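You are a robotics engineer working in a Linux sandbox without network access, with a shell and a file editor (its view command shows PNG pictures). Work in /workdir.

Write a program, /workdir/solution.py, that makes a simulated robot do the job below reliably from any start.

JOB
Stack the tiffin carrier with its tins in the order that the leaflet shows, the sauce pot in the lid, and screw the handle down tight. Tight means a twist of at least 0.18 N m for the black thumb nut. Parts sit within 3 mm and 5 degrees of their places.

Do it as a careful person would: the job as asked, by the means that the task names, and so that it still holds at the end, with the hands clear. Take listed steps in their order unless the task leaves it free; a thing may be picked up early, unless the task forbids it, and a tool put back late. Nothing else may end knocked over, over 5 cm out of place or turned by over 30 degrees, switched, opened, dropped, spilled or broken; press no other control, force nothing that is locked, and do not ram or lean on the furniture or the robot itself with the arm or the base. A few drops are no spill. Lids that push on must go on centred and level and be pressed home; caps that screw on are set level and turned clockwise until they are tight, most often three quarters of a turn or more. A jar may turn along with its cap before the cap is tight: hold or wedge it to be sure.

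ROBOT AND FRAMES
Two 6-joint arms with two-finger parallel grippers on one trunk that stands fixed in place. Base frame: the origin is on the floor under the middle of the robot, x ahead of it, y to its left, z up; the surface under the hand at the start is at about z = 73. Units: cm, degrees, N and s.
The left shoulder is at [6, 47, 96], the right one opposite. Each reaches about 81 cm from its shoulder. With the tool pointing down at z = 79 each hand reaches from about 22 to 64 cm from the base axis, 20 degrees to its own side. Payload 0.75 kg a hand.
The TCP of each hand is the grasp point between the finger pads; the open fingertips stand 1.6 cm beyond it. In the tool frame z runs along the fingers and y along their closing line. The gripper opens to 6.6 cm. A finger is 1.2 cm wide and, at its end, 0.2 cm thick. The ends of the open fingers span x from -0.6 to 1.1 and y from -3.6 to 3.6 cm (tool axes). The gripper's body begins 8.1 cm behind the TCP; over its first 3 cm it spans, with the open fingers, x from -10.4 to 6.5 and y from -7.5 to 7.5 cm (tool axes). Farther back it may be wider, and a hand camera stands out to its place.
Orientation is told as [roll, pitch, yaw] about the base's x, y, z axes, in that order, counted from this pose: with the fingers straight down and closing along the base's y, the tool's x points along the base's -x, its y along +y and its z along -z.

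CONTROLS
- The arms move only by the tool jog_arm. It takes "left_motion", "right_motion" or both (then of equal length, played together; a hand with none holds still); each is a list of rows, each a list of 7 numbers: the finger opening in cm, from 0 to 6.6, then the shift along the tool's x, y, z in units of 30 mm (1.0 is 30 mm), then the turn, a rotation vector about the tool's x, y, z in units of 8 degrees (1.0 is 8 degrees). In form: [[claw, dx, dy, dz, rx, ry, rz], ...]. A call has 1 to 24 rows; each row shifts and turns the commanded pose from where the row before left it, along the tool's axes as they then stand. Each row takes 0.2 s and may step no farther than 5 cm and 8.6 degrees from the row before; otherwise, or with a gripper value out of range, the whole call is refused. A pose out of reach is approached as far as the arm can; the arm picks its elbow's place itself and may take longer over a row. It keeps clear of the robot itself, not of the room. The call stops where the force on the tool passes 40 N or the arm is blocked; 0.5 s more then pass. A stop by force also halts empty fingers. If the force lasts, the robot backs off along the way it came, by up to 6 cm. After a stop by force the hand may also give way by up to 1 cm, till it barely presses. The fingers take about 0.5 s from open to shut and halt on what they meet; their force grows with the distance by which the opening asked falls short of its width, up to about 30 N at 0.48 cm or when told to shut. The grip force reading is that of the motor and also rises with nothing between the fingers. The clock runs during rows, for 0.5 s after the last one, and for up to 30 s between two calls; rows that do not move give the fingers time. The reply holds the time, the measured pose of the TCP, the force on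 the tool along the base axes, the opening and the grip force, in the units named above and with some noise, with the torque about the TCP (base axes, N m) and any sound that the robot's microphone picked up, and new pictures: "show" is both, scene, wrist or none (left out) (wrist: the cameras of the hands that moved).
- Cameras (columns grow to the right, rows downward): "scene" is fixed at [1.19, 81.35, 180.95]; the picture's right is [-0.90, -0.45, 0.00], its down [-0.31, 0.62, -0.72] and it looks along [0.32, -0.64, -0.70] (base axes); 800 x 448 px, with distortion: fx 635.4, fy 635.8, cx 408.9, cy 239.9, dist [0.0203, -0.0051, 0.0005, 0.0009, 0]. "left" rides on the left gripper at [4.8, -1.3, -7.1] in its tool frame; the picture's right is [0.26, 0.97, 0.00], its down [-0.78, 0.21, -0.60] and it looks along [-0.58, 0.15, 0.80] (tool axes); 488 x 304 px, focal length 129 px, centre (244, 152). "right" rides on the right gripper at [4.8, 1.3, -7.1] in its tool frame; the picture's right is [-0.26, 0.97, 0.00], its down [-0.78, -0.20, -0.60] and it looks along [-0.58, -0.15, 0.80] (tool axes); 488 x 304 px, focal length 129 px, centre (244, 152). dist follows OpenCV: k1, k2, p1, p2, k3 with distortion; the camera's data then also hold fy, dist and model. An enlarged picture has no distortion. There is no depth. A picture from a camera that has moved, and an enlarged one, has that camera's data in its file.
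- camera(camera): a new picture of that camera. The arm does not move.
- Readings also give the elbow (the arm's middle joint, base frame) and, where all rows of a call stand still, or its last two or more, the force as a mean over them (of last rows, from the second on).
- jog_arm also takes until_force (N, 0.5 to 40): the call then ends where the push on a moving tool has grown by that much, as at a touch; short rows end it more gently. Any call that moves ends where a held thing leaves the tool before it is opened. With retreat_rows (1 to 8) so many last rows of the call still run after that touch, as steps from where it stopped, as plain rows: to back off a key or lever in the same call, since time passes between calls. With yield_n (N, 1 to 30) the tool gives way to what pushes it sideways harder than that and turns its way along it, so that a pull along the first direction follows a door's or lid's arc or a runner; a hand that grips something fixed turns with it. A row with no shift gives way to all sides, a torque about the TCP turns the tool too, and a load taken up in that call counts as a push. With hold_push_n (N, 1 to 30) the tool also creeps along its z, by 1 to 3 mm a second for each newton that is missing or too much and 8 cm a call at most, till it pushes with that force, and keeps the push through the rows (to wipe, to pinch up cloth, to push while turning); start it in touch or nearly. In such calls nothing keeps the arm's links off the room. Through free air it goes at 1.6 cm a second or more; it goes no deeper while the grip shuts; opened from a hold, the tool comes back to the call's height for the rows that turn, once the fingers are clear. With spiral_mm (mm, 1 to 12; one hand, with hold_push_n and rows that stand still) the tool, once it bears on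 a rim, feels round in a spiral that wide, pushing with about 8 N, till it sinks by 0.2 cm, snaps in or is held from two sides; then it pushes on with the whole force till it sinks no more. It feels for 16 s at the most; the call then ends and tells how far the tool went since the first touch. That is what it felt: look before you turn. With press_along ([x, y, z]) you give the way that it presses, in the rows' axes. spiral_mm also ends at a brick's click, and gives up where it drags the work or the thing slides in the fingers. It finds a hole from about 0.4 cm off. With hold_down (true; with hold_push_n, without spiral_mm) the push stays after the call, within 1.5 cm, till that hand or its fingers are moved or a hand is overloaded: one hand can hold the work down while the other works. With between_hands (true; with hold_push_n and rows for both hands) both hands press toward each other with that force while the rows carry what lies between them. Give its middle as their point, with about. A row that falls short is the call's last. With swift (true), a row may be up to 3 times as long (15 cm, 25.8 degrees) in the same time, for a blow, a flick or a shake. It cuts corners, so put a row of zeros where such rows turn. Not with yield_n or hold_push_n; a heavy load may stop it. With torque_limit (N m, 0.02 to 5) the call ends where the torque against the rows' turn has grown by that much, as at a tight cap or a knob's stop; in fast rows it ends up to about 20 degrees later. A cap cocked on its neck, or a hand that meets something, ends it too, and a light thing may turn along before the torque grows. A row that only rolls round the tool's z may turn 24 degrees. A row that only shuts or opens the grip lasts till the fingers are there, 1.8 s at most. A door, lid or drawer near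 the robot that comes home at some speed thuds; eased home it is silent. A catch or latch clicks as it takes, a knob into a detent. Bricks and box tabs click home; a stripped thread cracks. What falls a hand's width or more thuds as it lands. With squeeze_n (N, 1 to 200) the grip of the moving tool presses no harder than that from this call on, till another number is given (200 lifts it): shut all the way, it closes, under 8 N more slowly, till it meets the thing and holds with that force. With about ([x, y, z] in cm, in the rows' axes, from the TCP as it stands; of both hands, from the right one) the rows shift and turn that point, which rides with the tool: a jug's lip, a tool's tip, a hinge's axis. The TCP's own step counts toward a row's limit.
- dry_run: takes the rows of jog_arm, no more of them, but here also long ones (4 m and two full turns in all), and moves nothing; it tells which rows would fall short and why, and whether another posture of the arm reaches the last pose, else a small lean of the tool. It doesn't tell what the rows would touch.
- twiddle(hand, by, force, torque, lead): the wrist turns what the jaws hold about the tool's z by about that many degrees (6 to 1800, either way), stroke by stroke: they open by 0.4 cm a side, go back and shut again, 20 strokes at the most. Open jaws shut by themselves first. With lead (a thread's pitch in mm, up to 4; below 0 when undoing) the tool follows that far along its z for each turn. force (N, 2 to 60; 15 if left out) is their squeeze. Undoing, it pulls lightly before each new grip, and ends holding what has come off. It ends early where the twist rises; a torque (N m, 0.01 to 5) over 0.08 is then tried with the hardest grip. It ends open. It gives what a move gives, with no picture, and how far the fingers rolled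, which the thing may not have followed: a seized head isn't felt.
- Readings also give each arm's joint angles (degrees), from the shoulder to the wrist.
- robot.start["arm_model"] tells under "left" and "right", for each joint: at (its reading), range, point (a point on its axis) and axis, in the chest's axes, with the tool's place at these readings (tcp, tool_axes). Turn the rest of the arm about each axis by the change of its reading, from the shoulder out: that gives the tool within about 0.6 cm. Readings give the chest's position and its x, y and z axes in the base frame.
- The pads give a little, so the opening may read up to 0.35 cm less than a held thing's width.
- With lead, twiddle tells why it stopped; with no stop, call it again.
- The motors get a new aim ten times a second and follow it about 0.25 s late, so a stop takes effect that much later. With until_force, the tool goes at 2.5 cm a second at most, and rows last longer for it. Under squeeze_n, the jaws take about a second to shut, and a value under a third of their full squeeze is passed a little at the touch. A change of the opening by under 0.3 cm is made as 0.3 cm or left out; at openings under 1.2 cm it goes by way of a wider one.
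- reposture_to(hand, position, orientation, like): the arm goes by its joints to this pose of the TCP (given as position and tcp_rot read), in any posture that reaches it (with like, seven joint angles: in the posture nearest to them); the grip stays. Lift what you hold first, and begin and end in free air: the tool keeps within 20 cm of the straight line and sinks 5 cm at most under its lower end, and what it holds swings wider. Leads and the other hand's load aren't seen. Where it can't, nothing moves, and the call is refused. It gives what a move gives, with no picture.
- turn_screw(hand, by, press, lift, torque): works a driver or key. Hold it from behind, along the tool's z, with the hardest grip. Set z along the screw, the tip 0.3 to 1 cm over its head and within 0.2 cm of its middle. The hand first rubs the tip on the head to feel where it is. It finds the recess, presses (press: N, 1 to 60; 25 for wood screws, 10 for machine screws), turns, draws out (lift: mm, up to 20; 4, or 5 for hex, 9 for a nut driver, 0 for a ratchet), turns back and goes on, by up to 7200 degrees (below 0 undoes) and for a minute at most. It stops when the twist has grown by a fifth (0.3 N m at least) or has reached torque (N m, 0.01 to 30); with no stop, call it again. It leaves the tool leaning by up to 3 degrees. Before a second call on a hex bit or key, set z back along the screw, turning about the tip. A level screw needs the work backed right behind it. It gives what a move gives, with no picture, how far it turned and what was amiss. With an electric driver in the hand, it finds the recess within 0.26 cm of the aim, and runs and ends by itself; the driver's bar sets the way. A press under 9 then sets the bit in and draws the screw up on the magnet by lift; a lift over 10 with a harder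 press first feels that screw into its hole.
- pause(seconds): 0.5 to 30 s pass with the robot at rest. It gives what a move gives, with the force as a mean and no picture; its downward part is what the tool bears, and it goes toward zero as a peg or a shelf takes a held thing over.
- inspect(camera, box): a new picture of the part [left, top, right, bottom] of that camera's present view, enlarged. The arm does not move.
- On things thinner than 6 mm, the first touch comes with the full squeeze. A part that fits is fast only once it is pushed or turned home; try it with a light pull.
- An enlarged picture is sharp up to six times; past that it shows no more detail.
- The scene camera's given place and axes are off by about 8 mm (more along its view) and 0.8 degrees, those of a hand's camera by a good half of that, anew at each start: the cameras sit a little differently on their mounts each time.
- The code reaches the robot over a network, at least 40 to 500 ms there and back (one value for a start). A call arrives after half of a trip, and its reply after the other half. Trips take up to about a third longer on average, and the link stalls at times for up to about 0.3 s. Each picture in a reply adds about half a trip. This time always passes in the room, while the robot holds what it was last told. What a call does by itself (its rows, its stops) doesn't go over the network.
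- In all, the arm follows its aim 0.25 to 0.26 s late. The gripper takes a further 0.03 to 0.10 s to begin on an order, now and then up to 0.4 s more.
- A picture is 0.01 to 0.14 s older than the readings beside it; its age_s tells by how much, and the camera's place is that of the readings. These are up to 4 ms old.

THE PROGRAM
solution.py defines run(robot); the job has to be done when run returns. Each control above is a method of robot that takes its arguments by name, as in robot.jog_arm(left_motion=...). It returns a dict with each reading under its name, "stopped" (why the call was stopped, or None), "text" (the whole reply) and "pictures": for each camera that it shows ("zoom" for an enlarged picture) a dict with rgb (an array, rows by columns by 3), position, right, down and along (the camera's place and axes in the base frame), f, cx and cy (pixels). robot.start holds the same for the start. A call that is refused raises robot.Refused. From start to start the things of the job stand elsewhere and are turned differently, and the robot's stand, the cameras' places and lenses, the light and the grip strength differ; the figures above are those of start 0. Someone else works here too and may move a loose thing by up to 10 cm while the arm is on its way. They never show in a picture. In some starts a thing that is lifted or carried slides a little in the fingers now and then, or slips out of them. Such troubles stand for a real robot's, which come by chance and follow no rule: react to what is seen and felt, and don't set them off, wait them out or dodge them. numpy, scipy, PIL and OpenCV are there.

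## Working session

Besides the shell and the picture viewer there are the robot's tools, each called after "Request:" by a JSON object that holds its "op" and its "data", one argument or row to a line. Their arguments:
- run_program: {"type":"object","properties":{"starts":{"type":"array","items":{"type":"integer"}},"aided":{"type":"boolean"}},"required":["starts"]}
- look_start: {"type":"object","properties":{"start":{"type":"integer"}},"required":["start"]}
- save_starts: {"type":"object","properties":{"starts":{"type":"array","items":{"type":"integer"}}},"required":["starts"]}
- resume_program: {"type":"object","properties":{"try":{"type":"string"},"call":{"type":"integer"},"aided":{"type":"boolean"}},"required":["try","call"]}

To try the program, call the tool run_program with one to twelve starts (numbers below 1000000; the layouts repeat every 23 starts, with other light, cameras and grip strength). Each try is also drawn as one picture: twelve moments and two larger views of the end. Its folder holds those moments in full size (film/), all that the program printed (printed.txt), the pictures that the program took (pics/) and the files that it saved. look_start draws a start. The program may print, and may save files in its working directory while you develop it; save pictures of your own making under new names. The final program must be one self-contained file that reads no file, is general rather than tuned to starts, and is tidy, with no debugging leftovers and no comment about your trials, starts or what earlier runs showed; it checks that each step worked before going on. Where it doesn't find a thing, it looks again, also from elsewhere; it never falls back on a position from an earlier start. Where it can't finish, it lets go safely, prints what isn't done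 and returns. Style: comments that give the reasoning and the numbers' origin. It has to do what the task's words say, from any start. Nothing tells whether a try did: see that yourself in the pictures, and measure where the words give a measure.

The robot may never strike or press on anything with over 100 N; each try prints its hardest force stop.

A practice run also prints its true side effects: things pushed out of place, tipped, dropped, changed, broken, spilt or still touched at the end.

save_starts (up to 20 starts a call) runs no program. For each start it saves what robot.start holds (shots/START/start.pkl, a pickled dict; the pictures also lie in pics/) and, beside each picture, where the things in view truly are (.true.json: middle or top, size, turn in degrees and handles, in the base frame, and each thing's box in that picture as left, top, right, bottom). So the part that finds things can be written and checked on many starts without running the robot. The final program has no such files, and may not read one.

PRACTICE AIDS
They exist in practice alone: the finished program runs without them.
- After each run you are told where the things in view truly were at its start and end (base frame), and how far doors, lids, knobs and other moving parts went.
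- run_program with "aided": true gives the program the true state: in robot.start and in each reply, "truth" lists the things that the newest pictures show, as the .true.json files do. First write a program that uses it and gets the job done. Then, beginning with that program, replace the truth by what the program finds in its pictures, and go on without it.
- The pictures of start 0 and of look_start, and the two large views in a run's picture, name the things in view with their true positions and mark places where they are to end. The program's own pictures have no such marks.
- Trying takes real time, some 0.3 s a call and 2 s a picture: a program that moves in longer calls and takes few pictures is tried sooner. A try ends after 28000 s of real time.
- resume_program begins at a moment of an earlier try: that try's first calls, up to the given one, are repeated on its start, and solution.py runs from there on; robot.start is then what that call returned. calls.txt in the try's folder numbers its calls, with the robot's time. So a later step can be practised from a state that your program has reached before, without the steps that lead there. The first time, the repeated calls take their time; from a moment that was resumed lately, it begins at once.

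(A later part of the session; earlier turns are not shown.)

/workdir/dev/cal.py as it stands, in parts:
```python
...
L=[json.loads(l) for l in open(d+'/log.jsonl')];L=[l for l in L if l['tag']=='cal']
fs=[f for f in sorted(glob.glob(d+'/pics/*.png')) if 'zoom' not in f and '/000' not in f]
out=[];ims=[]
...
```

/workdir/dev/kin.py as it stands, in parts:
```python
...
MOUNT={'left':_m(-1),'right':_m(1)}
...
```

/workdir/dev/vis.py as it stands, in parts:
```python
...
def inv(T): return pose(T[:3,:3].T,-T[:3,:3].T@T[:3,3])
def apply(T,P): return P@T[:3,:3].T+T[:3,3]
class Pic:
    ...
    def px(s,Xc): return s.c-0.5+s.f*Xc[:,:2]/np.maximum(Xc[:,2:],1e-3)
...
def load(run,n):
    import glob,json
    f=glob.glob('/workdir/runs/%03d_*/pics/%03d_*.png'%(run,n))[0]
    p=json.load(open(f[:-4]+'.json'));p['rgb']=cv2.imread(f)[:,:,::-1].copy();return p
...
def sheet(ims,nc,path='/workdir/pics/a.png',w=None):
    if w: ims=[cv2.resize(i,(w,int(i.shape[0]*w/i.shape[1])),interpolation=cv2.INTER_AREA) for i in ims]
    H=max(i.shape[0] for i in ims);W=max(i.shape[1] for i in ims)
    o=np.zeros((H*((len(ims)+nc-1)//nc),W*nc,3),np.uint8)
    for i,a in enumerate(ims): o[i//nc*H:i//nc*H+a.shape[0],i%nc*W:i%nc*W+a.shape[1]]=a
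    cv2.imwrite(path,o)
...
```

Request:
{"op": "run_program", "data": {
  "starts": [1,3,5,7,8,9,10,12,13,17,19,21],
  "aided": true
}}

```text
start 1: the program ran to its end; ended at 56 s after 35 calls; force stops 0; side effects: none; picture: runs/013_start1/film.png
truly, at the start (base frame, cm): green enamel tin middle [32.2, -30.6, 75.6], turned 66.0 degrees; red enamel tin middle [53.5, 14.2, 75.6], turned -90.0 degrees; white enamel tin middle [53.5, -26.8, 75.6], turned -90.0 degrees; yellow enamel tin middle [35.8, 15.9, 75.6], turned 16.0 degrees; carrier lid middle [52.4, 39.7, 74.4], turned -72.0 degrees; orange sauce pot middle [30.9, 29.7, 75.1], turned 9.0 degrees; carrier handle middle [55.8, -46.2, 76.4], turned 62.0 degrees; black thumb nut middle [38.3, -10.3, 74.8], turned -53.0 degrees; black thumb nut middle [47.9, -38.1, 74.8], turned 9.0 degrees; carrier frame middle [47.5, -6.3, 83.0], turned -90.0 degrees; blue prep board middle [44.5, -6.3, 73.4], turned -90.0 degrees; tiffin leaflet middle [77.1, -10.7, 86.3], turned -94.0 degrees
truly, at the end (base frame, cm): green enamel tin middle [32.2, -30.6, 75.6], turned 66.0 degrees; red enamel tin middle [53.5, 14.2, 75.6], turned -90.0 degrees; white enamel tin middle [53.5, -26.8, 75.6], turned -90.0 degrees; yellow enamel tin middle [35.8, 15.9, 75.6], turned 16.0 degrees; carrier lid middle [52.4, 39.7, 74.4], turned -72.0 degrees; orange sauce pot middle [30.9, 29.7, 75.1], turned 9.0 degrees; carrier handle middle [55.8, -46.2, 76.4], turned 62.0 degrees; black thumb nut middle [38.3, -10.3, 74.8], turned -53.0 degrees; black thumb nut middle [47.9, -38.1, 74.8], turned 9.0 degrees

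start 3: the program ran to its end; ended at 56 s after 35 calls; force stops 0; side effects: none; picture: runs/013_start3/film.png
truly, at the start (base frame, cm): green enamel tin middle [42.3, -42.6, 75.6], turned -83.0 degrees; red enamel tin middle [63.5, 14.2, 75.6], turned -90.0 degrees; white enamel tin middle [63.5, -26.8, 75.6], turned -90.0 degrees; yellow enamel tin middle [46.1, 14.2, 75.6], turned 150.0 degrees; carrier lid middle [63.1, 35.2, 74.6], turned 10.0 degrees; orange sauce pot middle [38.2, 38.5, 74.9], turned -33.0 degrees; carrier handle middle [60.1, -48.9, 76.4], turned -179.0 degrees; black thumb nut middle [46.9, -12.2, 74.8], turned 147.0 degrees; black thumb nut middle [63.2, -39.8, 74.8], turned -176.0 degrees; blue prep board middle [54.5, -6.3, 73.4], turned -90.0 degrees; carrier frame middle [57.5, -6.3, 83.0], turned -90.0 degrees
truly, at the end (base frame, cm): green enamel tin middle [42.3, -42.6, 75.6], turned -83.0 degrees; red enamel tin middle [63.5, 14.2, 75.6], turned -90.0 degrees; white enamel tin middle [63.5, -26.8, 75.6], turned -90.0 degrees; yellow enamel tin middle [46.1, 14.2, 75.6], turned 150.0 degrees; carrier lid middle [63.1, 35.2, 74.6], turned 10.0 degrees; orange sauce pot middle [38.2, 38.5, 74.9], turned -33.0 degrees; carrier handle middle [60.1, -48.9, 76.4], turned -179.0 degrees; black thumb nut middle [46.9, -12.2, 74.8], turned 147.0 degrees; black thumb nut middle [63.2, -39.8, 74.8], turned -176.0 degrees

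start 5: the program ran to its end; ended at 56 s after 35 calls; force stops 0; side effects: none; picture: runs/013_start5/film.png
truly, at the start (base frame, cm): green enamel tin middle [38.0, -26.8, 75.6], turned -90.0 degrees; red enamel tin middle [53.5, 14.2, 75.6], turned -90.0 degrees; white enamel tin middle [53.5, -26.8, 75.6], turned -90.0 degrees; yellow enamel tin middle [32.9, 17.9, 75.6], turned 98.0 degrees; carrier lid middle [51.8, 36.0, 74.6], turned -157.0 degrees; orange sauce pot middle [37.8, 34.1, 75.1], turned -163.0 degrees; carrier handle middle [51.4, -48.8, 76.4], turned -21.0 degrees; black thumb nut middle [37.8, -45.9, 74.8], turned 65.0 degrees; black thumb nut middle [32.9, -45.1, 74.8], turned -177.0 degrees; carrier frame middle [47.5, -6.3, 83.0], turned -90.0 degrees; blue prep board middle [44.5, -6.3, 73.4], turned -90.0 degrees; tiffin leaflet middle [74.8, -8.6, 86.3], turned -91.0 degrees
truly, at the end (base frame, cm): green enamel tin middle [38.0, -26.8, 75.6], turned -90.0 degrees; red enamel tin middle [53.5, 14.2, 75.6], turned -90.0 degrees; white enamel tin middle [53.5, -26.8, 75.6], turned -90.0 degrees; yellow enamel tin middle [32.9, 17.9, 75.6], turned 98.0 degrees; carrier lid middle [51.8, 36.0, 74.6], turned -157.0 degrees; orange sauce pot middle [37.8, 34.1, 75.1], turned -163.0 degrees; carrier handle middle [51.4, -48.8, 76.4], turned -21.0 degrees; black thumb nut middle [37.8, -45.9, 74.8], turned 65.0 degrees; black thumb nut middle [32.9, -45.1, 74.8], turned -177.0 degrees

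start 7: the program ran to its end; ended at 50 s after 35 calls; force stops 0; side effects: none; picture: runs/013_start7/film.png
truly, at the start (base frame, cm): green enamel tin middle [28.7, -32.9, 75.6], turned -157.0 degrees; red enamel tin middle [42.5, 9.8, 75.6], turned 146.0 degrees; white enamel tin middle [48.5, -31.8, 75.6], turned -90.0 degrees; yellow enamel tin middle [25.8, -12.8, 75.6], turned 84.0 degrees; carrier lid middle [40.5, 33.5, 74.5], turned -5.0 degrees; orange sauce pot middle [33.5, 23.4, 75.1], turned -95.0 degrees; carrier handle middle [48.2, -51.9, 76.4], turned 166.0 degrees; black thumb nut middle [35.7, -52.3, 74.8], turned 158.0 degrees; black thumb nut middle [39.9, -45.1, 74.8], turned 35.0 degrees; carrier frame middle [42.5, -11.3, 83.0], turned -90.0 degrees; blue prep board middle [39.5, -11.3, 73.4], turned -90.0 degrees; tiffin leaflet middle [71.6, -10.5, 86.3], turned -83.0 degrees
truly, at the end (base frame, cm): green enamel tin middle [28.7, -32.9, 75.6], turned -157.0 degrees; red enamel tin middle [42.5, 9.8, 75.6], turned 146.0 degrees; white enamel tin middle [48.5, -31.8, 75.6], turned -90.0 degrees; yellow enamel tin middle [25.8, -12.8, 75.6], turned 84.0 degrees; carrier lid middle [40.5, 33.5, 74.5], turned -5.0 degrees; orange sauce pot middle [33.5, 23.4, 75.1], turned -95.0 degrees; carrier handle middle [48.2, -51.9, 76.4], turned 166.0 degrees; black thumb nut middle [35.7, -52.3, 74.8], turned 158.0 degrees; black thumb nut middle [39.9, -45.1, 74.8], turned 35.0 degrees

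start 8: the program ran to its end; ended at 64 s after 35 calls; force stops 0; side effects: none; picture: runs/013_start8/film.png
truly, at the start (base frame, cm): green enamel tin middle [30.9, -12.1, 75.6], turned -112.0 degrees; red enamel tin middle [53.5, 14.2, 75.6], turned -90.0 degrees; white enamel tin middle [50.5, -30.6, 75.6], turned 43.0 degrees; yellow enamel tin middle [38.0, 14.2, 75.6], turned -90.0 degrees; carrier lid middle [51.6, 37.0, 74.6], turned -23.0 degrees; orange sauce pot middle [27.6, 9.0, 75.1], turned -14.0 degrees; carrier handle middle [37.4, -52.2, 76.1], turned -143.0 degrees; black thumb nut middle [25.7, -31.5, 74.3], turned -90.0 degrees; black thumb nut middle [53.5, -48.4, 74.8], turned -32.0 degrees; carrier frame middle [47.5, -6.3, 83.0], turned -90.0 degrees; blue prep board middle [44.5, -6.3, 73.4], turned -90.0 degrees
truly, at the end (base frame, cm): green enamel tin middle [30.9, -12.1, 75.6], turned -112.0 degrees; red enamel tin middle [53.5, 14.2, 75.6], turned -90.0 degrees; white enamel tin middle [50.5, -30.6, 75.6], turned 43.0 degrees; yellow enamel tin middle [38.0, 14.2, 75.6], turned -90.0 degrees; carrier lid middle [51.6, 37.0, 74.6], turned -23.0 degrees; orange sauce pot middle [27.6, 9.0, 75.1], turned -14.0 degrees; carrier handle middle [37.4, -52.2, 76.1], turned -143.0 degrees; black thumb nut middle [25.7, -31.5, 74.3], turned -90.0 degrees; black thumb nut middle [53.5, -48.4, 74.8], turned -32.0 degrees

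start 9: the program ran to its end; ended at 51 s after 35 calls; force stops 0; side effects: none; picture: runs/013_start9/film.png
truly, at the start (base frame, cm): green enamel tin middle [34.4, -26.8, 75.6], turned -94.0 degrees; red enamel tin middle [53.5, 14.2, 75.6], turned -90.0 degrees; white enamel tin middle [43.7, -51.1, 75.5], turned 1.0 degrees; yellow enamel tin middle [33.3, -1.1, 75.6], turned 96.0 degrees; carrier lid middle [46.5, 35.2, 74.6], turned 100.0 degrees; orange sauce pot middle [30.4, 29.1, 75.1], turned 98.0 degrees; carrier handle middle [51.3, -34.5, 76.4], turned 73.0 degrees; black thumb nut middle [44.2, -30.1, 74.8], turned 21.0 degrees; black thumb nut middle [31.3, -51.2, 74.1], turned 26.0 degrees; carrier frame middle [47.5, -6.3, 83.0], turned -90.0 degrees; blue prep board middle [44.5, -6.3, 73.4], turned -90.0 degrees; tiffin leaflet middle [76.8, -3.9, 86.3], turned -82.0 degrees
truly, at the end (base frame, cm): green enamel tin middle [34.4, -26.8, 75.6], turned -94.0 degrees; red enamel tin middle [53.5, 14.2, 75.6], turned -90.0 degrees; white enamel tin middle [43.7, -51.1, 75.5], turned 1.0 degrees; yellow enamel tin middle [33.3, -1.1, 75.6], turned 96.0 degrees; carrier lid middle [46.5, 35.2, 74.6], turned 100.0 degrees; orange sauce pot middle [30.4, 29.1, 75.1], turned 98.0 degrees; carrier handle middle [51.3, -34.5, 76.4], turned 73.0 degrees; black thumb nut middle [44.2, -30.1, 74.8], turned 21.0 degrees; black thumb nut middle [31.3, -51.2, 74.1], turned 26.0 degrees

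start 10: the program ran to its end; ended at 62 s after 35 calls; force stops 0; side effects: none; picture: runs/013_start10/film.png
truly, at the start (base frame, cm): green enamel tin middle [48.0, -26.8, 75.6], turned -90.0 degrees; red enamel tin middle [61.0, 15.2, 75.6], turned -89.0 degrees; white enamel tin middle [63.5, -26.8, 75.6], turned -90.0 degrees; yellow enamel tin middle [43.1, 16.4, 75.6], turned -52.0 degrees; carrier lid middle [62.4, 37.9, 74.6], turned -13.0 degrees; orange sauce pot middle [38.6, 32.5, 75.1], turned -111.0 degrees; carrier handle middle [57.9, -47.1, 76.1], turned -103.0 degrees; black thumb nut middle [68.4, -47.0, 74.8], turned -25.0 degrees; black thumb nut middle [35.0, -41.4, 74.3], turned 90.0 degrees; blue prep board middle [54.5, -6.3, 73.4], turned -90.0 degrees; carrier frame middle [57.5, -6.3, 83.0], turned -90.0 degrees
truly, at the end (base frame, cm): green enamel tin middle [48.0, -26.8, 75.6], turned -90.0 degrees; red enamel tin middle [61.0, 15.2, 75.6], turned -89.0 degrees; white enamel tin middle [63.5, -26.8, 75.6], turned -90.0 degrees; yellow enamel tin middle [43.1, 16.4, 75.6], turned -52.0 degrees; carrier lid middle [62.4, 37.9, 74.6], turned -13.0 degrees; orange sauce pot middle [38.6, 32.5, 75.1], turned -111.0 degrees; carrier handle middle [57.9, -47.1, 76.1], turned -103.0 degrees; black thumb nut middle [68.4, -47.0, 74.8], turned -25.0 degrees; black thumb nut middle [35.0, -41.4, 74.3], turned 90.0 degrees

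start 12: the program ran to its end; ended at 58 s after 35 calls; force stops 0; side effects: none; picture: runs/013_start12/film.png
truly, at the start (base frame, cm): green enamel tin middle [40.3, -30.2, 75.6], turned 83.0 degrees; red enamel tin middle [58.5, 14.2, 75.6], turned -90.0 degrees; white enamel tin middle [56.3, -44.8, 75.6], turned 89.0 degrees; yellow enamel tin middle [40.5, 15.5, 75.6], turned -172.0 degrees; carrier lid middle [53.3, 34.1, 74.6], turned 116.0 degrees; orange sauce pot middle [33.2, 35.6, 75.1], turned 89.0 degrees; carrier handle middle [40.7, -53.1, 74.0], turned 1.0 degrees; black thumb nut middle [35.7, -10.9, 74.8], turned 37.0 degrees; black thumb nut middle [62.4, -21.2, 74.8], turned 149.0 degrees; blue prep board middle [49.5, -6.3, 73.4], turned -90.0 degrees; carrier frame middle [52.5, -6.3, 83.0], turned -90.0 degrees
truly, at the end (base frame, cm): green enamel tin middle [40.3, -30.2, 75.6], turned 83.0 degrees; red enamel tin middle [58.5, 14.2, 75.6], turned -90.0 degrees; white enamel tin middle [56.3, -44.8, 75.6], turned 89.0 degrees; yellow enamel tin middle [40.5, 15.5, 75.6], turned -172.0 degrees; carrier lid middle [53.3, 34.1, 74.6], turned 116.0 degrees; orange sauce pot middle [33.2, 35.6, 75.1], turned 89.0 degrees; carrier handle middle [40.7, -53.1, 74.0], turned 1.0 degrees; black thumb nut middle [35.7, -10.9, 74.8], turned 37.0 degrees; black thumb nut middle [62.4, -21.2, 74.8], turned 149.0 degrees

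start 13: the program ran to its end; ended at 51 s after 35 calls; force stops 0; side effects: none; picture: runs/013_start13/film.png
truly, at the start (base frame, cm): green enamel tin middle [32.0, -47.2, 75.6], turned 111.0 degrees; red enamel tin middle [53.5, 4.2, 75.6], turned -90.0 degrees; white enamel tin middle [53.5, -36.8, 75.6], turned -90.0 degrees; yellow enamel tin middle [33.2, 4.1, 75.6], turned 81.0 degrees; carrier lid middle [52.9, 24.0, 74.6], turned 26.0 degrees; orange sauce pot middle [28.4, 28.5, 74.9], turned -161.0 degrees; carrier handle middle [60.2, -55.1, 76.4], turned -74.0 degrees; black thumb nut middle [49.8, -59.9, 74.8], turned 58.0 degrees; black thumb nut middle [27.9, -30.2, 74.8], turned 33.0 degrees; carrier frame middle [47.5, -16.3, 83.0], turned -90.0 degrees; blue prep board middle [44.5, -16.3, 73.4], turned -90.0 degrees; tiffin leaflet middle [76.0, -14.1, 86.3], turned -88.0 degrees
truly, at the end (base frame, cm): green enamel tin middle [32.0, -47.2, 75.6], turned 111.0 degrees; red enamel tin middle [53.5, 4.2, 75.6], turned -90.0 degrees; white enamel tin middle [53.5, -36.8, 75.6], turned -90.0 degrees; yellow enamel tin middle [33.2, 4.1, 75.6], turned 81.0 degrees; carrier lid middle [52.9, 24.0, 74.6], turned 26.0 degrees; orange sauce pot middle [28.4, 28.5, 74.9], turned -161.0 degrees; carrier handle middle [60.2, -55.1, 76.4], turned -74.0 degrees; black thumb nut middle [49.8, -59.9, 74.8], turned 58.0 degrees; black thumb nut middle [27.9, -30.2, 74.8], turned 33.0 degrees

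start 17: the program ran to its end; ended at 53 s after 35 calls; force stops 0; side effects: none; picture: runs/013_start17/film.png
truly, at the start (base frame, cm): green enamel tin middle [33.0, -31.8, 75.6], turned -90.0 degrees; red enamel tin middle [48.5, 9.2, 75.6], turned -90.0 degrees; white enamel tin middle [48.5, -31.8, 75.6], turned -90.0 degrees; yellow enamel tin middle [33.0, 9.2, 75.6], turned -90.0 degrees; carrier lid middle [37.8, 29.4, 74.6], turned 149.0 degrees; orange sauce pot middle [23.0, 4.2, 75.1], turned 42.0 degrees; carrier handle middle [28.2, -46.7, 76.4], turned -20.0 degrees; black thumb nut middle [20.9, -35.2, 74.3], turned -94.0 degrees; black thumb nut middle [33.7, -57.2, 74.0], turned -83.0 degrees; blue prep board middle [39.5, -11.3, 73.4], turned -90.0 degrees; carrier frame middle [42.5, -11.3, 83.0], turned -90.0 degrees
truly, at the end (base frame, cm): green enamel tin middle [33.0, -31.8, 75.6], turned -90.0 degrees; red enamel tin middle [48.5, 9.2, 75.6], turned -90.0 degrees; white enamel tin middle [48.5, -31.8, 75.6], turned -90.0 degrees; yellow enamel tin middle [33.0, 9.2, 75.6], turned -90.0 degrees; carrier lid middle [37.8, 29.4, 74.6], turned 149.0 degrees; orange sauce pot middle [23.0, 4.2, 75.1], turned 42.0 degrees; carrier handle middle [28.2, -46.7, 76.4], turned -20.0 degrees; black thumb nut middle [20.9, -35.2, 74.3], turned -94.0 degrees; black thumb nut middle [33.7, -57.2, 74.0], turned -83.0 degrees

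start 19: the program ran to its end; ended at 52 s after 35 calls; force stops 0; side effects: none; picture: runs/013_start19/film.png
truly, at the start (base frame, cm): green enamel tin middle [31.3, -26.2, 75.6], turned -118.0 degrees; red enamel tin middle [53.5, 9.2, 75.6], turned -90.0 degrees; white enamel tin middle [53.5, -31.8, 75.6], turned -90.0 degrees; yellow enamel tin middle [35.4, 9.8, 75.6], turned -86.0 degrees; carrier lid middle [49.4, 33.0, 74.6], turned 129.0 degrees; orange sauce pot middle [35.1, 31.1, 75.1], turned -118.0 degrees; carrier handle middle [39.7, -56.1, 76.1], turned -67.0 degrees; black thumb nut middle [29.8, -46.3, 74.8], turned -2.0 degrees; black thumb nut middle [52.9, -54.8, 74.8], turned -66.0 degrees; blue prep board middle [44.5, -11.3, 73.4], turned -90.0 degrees; carrier frame middle [47.5, -11.3, 83.0], turned -90.0 degrees
truly, at the end (base frame, cm): green enamel tin middle [31.3, -26.2, 75.6], turned -118.0 degrees; red enamel tin middle [53.5, 9.2, 75.6], turned -90.0 degrees; white enamel tin middle [53.5, -31.8, 75.6], turned -90.0 degrees; yellow enamel tin middle [35.4, 9.8, 75.6], turned -86.0 degrees; carrier lid middle [49.4, 33.0, 74.6], turned 129.0 degrees; orange sauce pot middle [35.1, 31.1, 75.1], turned -118.0 degrees; carrier handle middle [39.7, -56.1, 76.1], turned -67.0 degrees; black thumb nut middle [29.8, -46.3, 74.8], turned -2.0 degrees; black thumb nut middle [52.9, -54.8, 74.8], turned -66.0 degrees

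start 21: the program ran to its end; ended at 60 s after 35 calls; force stops 0; side effects: none; picture: runs/013_start21/film.png
truly, at the start (base frame, cm): green enamel tin middle [31.9, -19.3, 75.6], turned 101.0 degrees; red enamel tin middle [53.5, 14.2, 75.6], turned -90.0 degrees; white enamel tin middle [55.9, -43.7, 75.6], turned 131.0 degrees; yellow enamel tin middle [38.0, 14.2, 75.6], turned -90.0 degrees; carrier lid middle [45.5, 34.6, 74.6], turned 154.0 degrees; orange sauce pot middle [30.8, 38.7, 74.9], turned -169.0 degrees; carrier handle middle [34.8, -44.8, 76.4], turned 8.0 degrees; black thumb nut middle [31.5, -38.0, 74.8], turned -122.0 degrees; black thumb nut middle [35.2, -54.0, 74.0], turned 14.0 degrees; blue prep board middle [44.5, -6.3, 73.4], turned -90.0 degrees; carrier frame middle [47.5, -6.3, 83.0], turned -90.0 degrees
truly, at the end (base frame, cm): green enamel tin middle [31.9, -19.3, 75.6], turned 101.0 degrees; red enamel tin middle [53.5, 14.2, 75.6], turned -90.0 degrees; white enamel tin middle [55.9, -43.7, 75.6], turned 131.0 degrees; yellow enamel tin middle [38.0, 14.2, 75.6], turned -90.0 degrees; carrier lid middle [45.5, 34.6, 74.6], turned 154.0 degrees; orange sauce pot middle [30.8, 38.7, 74.9], turned -169.0 degrees; carrier handle middle [34.8, -44.8, 76.4], turned 8.0 degrees; black thumb nut middle [31.5, -38.0, 74.8], turned -122.0 degrees; black thumb nut middle [35.2, -54.0, 74.0], turned 14.0 degrees
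```

```bash
cd /workdir/dev; cat > ortho.py <<'E'
from vis import *
import glob,json,sys
def pics(d):
    out=[]
    for f in sorted(glob.glob(d+'/pics/*.png')):
        if '/000' in f or 'scene' in f: continue
        p=json.load(open(f[:-4]+'.json'));p['rgb']=cv2.imread(f)[:,:,::-1].copy();p['name']=f.split('_')[-1][:-4];out.append(p)
    return out
if __name__=='__main__':
  ims=[]
  for st in sys.argv[1:]:
    X,Y=np.meshgrid(np.arange(90,10,-.2),np.arange(70,-80,-.2),indexing='ij');G=np.c_[X.ravel(),Y.ravel(),np.full(X.size,73.5)]
    best=np.full(X.size,1e9);o=np.zeros((X.size,3),np.uint8)
    for p in pics('/workdir/runs/013_start'+st):
        if p['name']=='zoom': continue
        pic=Pic(p);c=apply(inv(pic.C),G);u=pic.px(c);ok=(c[:,2]>1)&(u[:,0]>0)&(u[:,0]<487)&(u[:,1]>0)&(u[:,1]<108)
        d=np.linalg.norm(c,axis=1);k=ok&(d<best);best[k]=d[k]
        o[k]=cv2.remap(p['rgb'],u.reshape(X.shape+(2,)).astype(np.float32),None,cv2.INTER_LINEAR).reshape(-1,3)[k]
    im=o.reshape(X.shape+(3,))[:,:,::-1].copy()
    for x in range(20,90,10): cv2.putText(im,str(x),(0,(90-x)*5),0,.4,(0,255,255))
    for y in range(-70,70,10): cv2.putText(im,'|'+str(y),((70-y)*5,395),0,.4,(0,255,255))
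    ims.append(im)
  sheet(ims,2)
E
python ortho.py 3 8 12 13 17 21; cat /workdir/runs/013_start3/pics/006_*.json
```

```text
{"position": [26.31, 40.87, 110.0], "right": [-0.2522, 0.9675, -0.014], "down": [0.7783, 0.2114, 0.5913], "along": [0.5751, 0.1383, -0.8064], "f": 129.2, "cx": 244.0, "cy": 152.0, "age_s": 0.023}
```

View /workdir/pics/a.png

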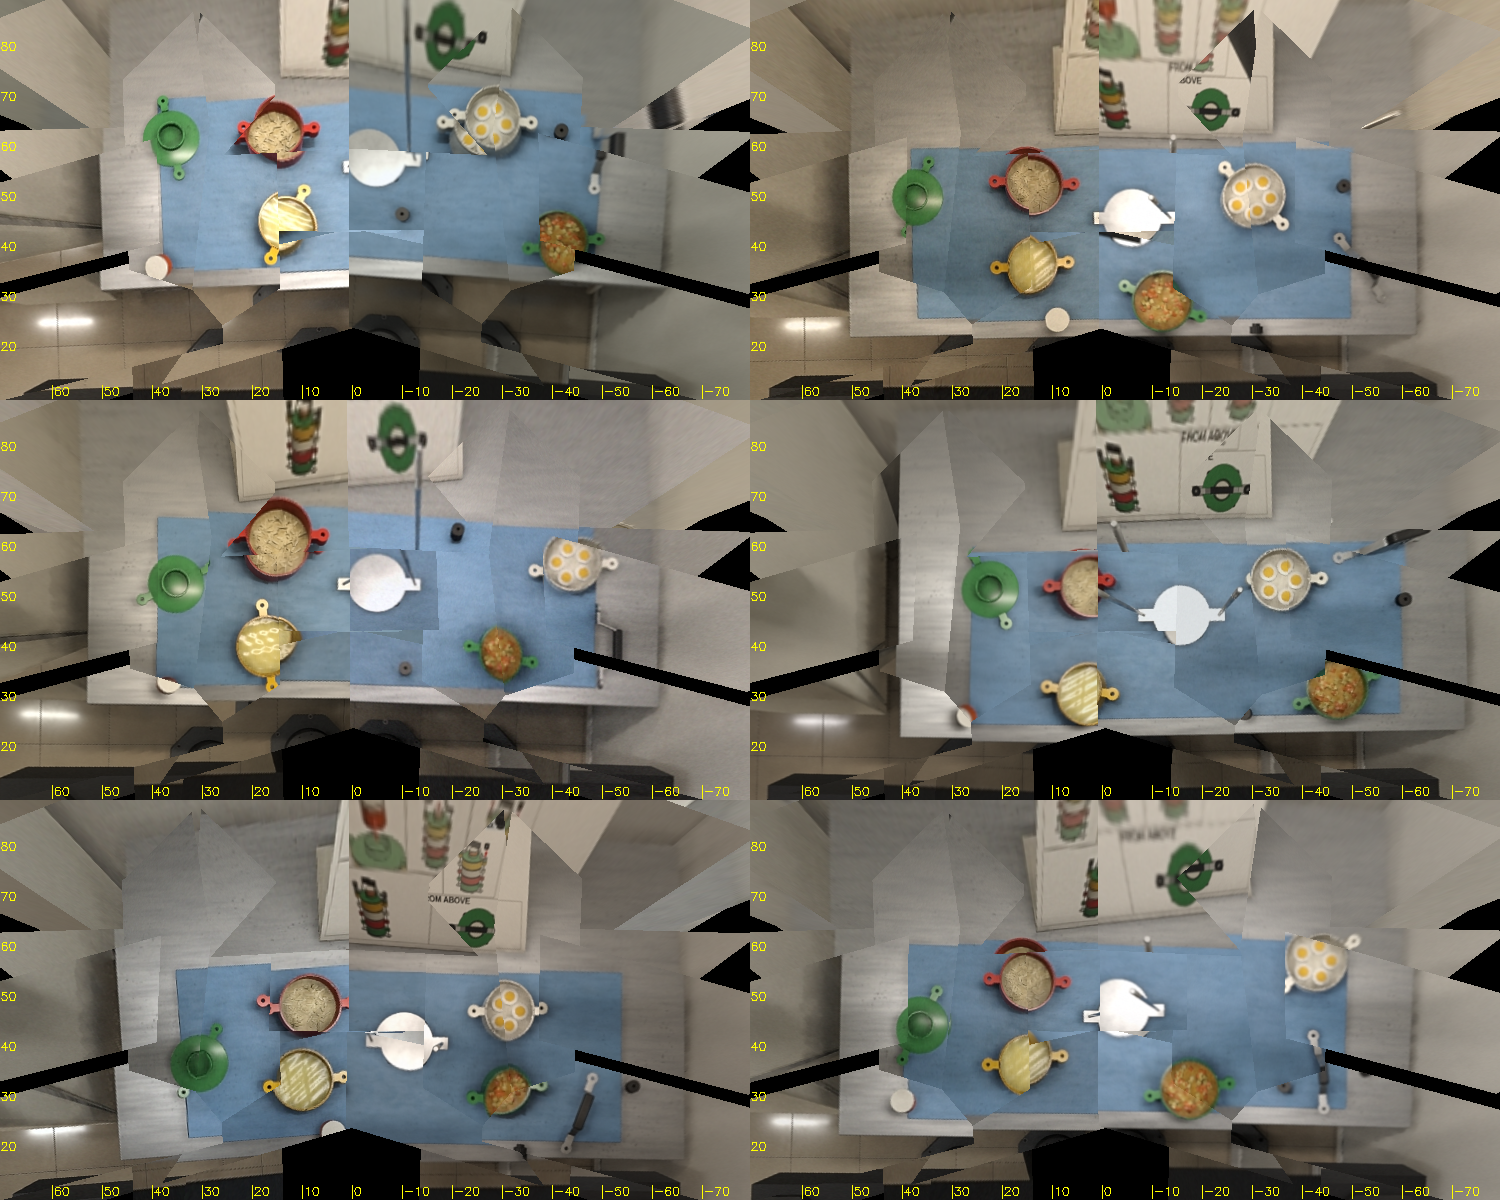

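```bash
cd /workdir/dev; ls ../runs/005_start4/pics | grep png | tr '\n' ' '; python - <<'E'
from vis import *
from ortho import pics
import glob
# median finger silhouettes, open
ims=[]
for h in('right',):
    A=np.array([p['rgb'] for st in (1,3,5) for p in pics('/workdir/runs/013_start%d'%st) if p['name']==h])
    ims.append(cv2.resize(np.clip(A[:7].max(0).astype(float)*2.2,0,255).astype(np.uint8),None,fx=1.5,fy=1.5))
fs=sorted(glob.glob('/workdir/runs/005_start4/pics/*right.png'))
for f in fs[-5:]: ims.append(cv2.resize(np.clip(cv2.imread(f)*1.6,0,255).astype(np.uint8),None,fx=1.5,fy=1.5))
sheet(ims[:4],2)
E
```

```text
000_left.png 000_right.png 000_scene.png 004_right.png 005_left.png 006_zoom.png 008_zoom.png 009_right.png 011_zoom.png 012_right.png 016_zoom.png 017_right.png 019_zoom.png 021_right.png 024_scene.png 035_right.png 037_scene.png 039_scene.png 041_scene.png 043_scene.png 045_scene.png 046_right.png 
```

View /workdir/pics/a.png

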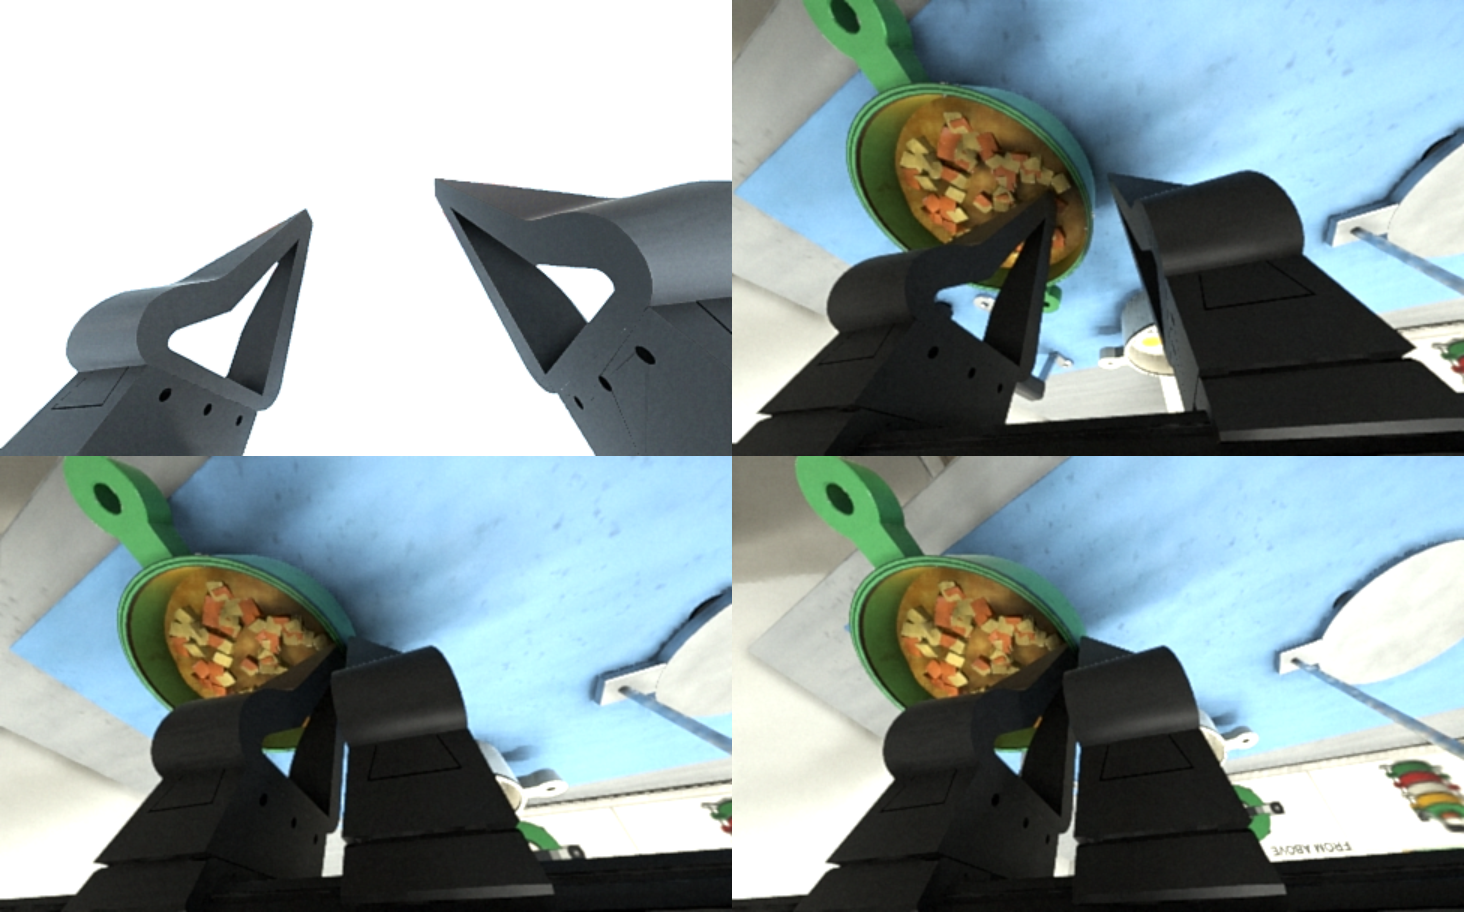

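```bash
cd /workdir/dev; cat > fing.py <<'E'
from vis import *
from ortho import pics
import glob
from scipy.optimize import least_squares
np.set_printoptions(precision=2,suppress=True)
Ci=inv(MOUNT['right'])
def px(P): c=apply(Ci,np.atleast_2d(P));return (np.array([243.5,151.5])+129.2*c[:,:2]/np.maximum(c[:,2:],.05))
def tri(*obs):
    f=lambda p:np.concatenate([px([p[0],s*(g/2+p[1]),p[2]])[0]*1.5-np.array(u) for s,g,u in obs])
    r=least_squares(f,[1,1,-2]);return r.x,np.abs(r.fun).max()
print('tip',tri((-1,6.6,(305,209)),(1,6.6,(435,179))))
print('tip2',tri((-1,6.6,(312,224)),(1,6.6,(436,196))))
print('heel',tri((-1,6.6,(265,409)),(1,6.6,(553,391))))
print('shoulder in',tri((-1,6.6,(160,289)),(1,6.6,(600,215)),(1,.26,(333,672-456))))
print('shoulder out',tri((-1,6.6,(68,345)),(-1,.26,(152,745-456)),(1,.26,(467,715-456))))
print('base out',tri((-1,.26,(95,862-456)),(1,.26,(523,830-456))))
print('base in',tri((-1,.26,(205,868-456)),(1,.26,(341,838-456))))
print('hole',tri((-1,6.6,(165,395)),(1,6.6,(645,354))))
TIP=[[x,y,z] for x,y,z in [(1.1,0,1.6),(-.6,0,1.6),(1.1,.25,1.6),(-.6,.25,1.6),(1.9,0,-3.5),(1.9,1.7,-3.5),(-3,0,-6),(-3,1.7,-6)]]
BASE=[[x,y,z] for y in (0,2.0) for x,z in [(1.6,-3.3),(2.5,-4.0),(2.7,-5),(2.6,-8.1),(-3,-8.1),(-3,-6)]]
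def dr(im,g):
    im=cv2.resize(np.clip(im*1.8,0,255).astype(np.uint8),None,fx=1.5,fy=1.5)
    for s in(1,-1):
        for V in (TIP,BASE):
            V=np.array(V,float);V[:,1]=s*(V[:,1]+g/2);cv2.polylines(im,[cv2.convexHull((px(V)*1.5).astype(np.int32))],True,(0,0,255))
    return im
A=[p['rgb'] for p in pics('/workdir/runs/013_start5') if p['name']=='right']
sheet([dr(np.max(A,0),6.6),dr(cv2.imread('/workdir/runs/005_start4/pics/021_right.png'),.26)],2)
E
python fing.py
```

```text
tip (array([-0.34,  0.64,  3.18]), np.float64(0.544760164911537))
tip2 (array([-1.38,  0.61,  3.03]), np.float64(0.03175769927622696))
heel (array([-3.57,  1.44, -5.41]), np.float64(0.7851219887708112))
shoulder in (array([ 2.89,  0.41, -4.81]), np.float64(27.897245175935666))
shoulder out (array([ 2.78,  2.08, -5.35]), np.float64(34.509936729330974))
base out (array([ 3.01,  1.79, -6.64]), np.float64(1.760157553016029))
base in (array([ 3.  ,  0.5 , -6.66]), np.float64(10.164089547024503))
hole (array([ 0.4 ,  1.35, -5.85]), np.float64(0.733351725900377))
```

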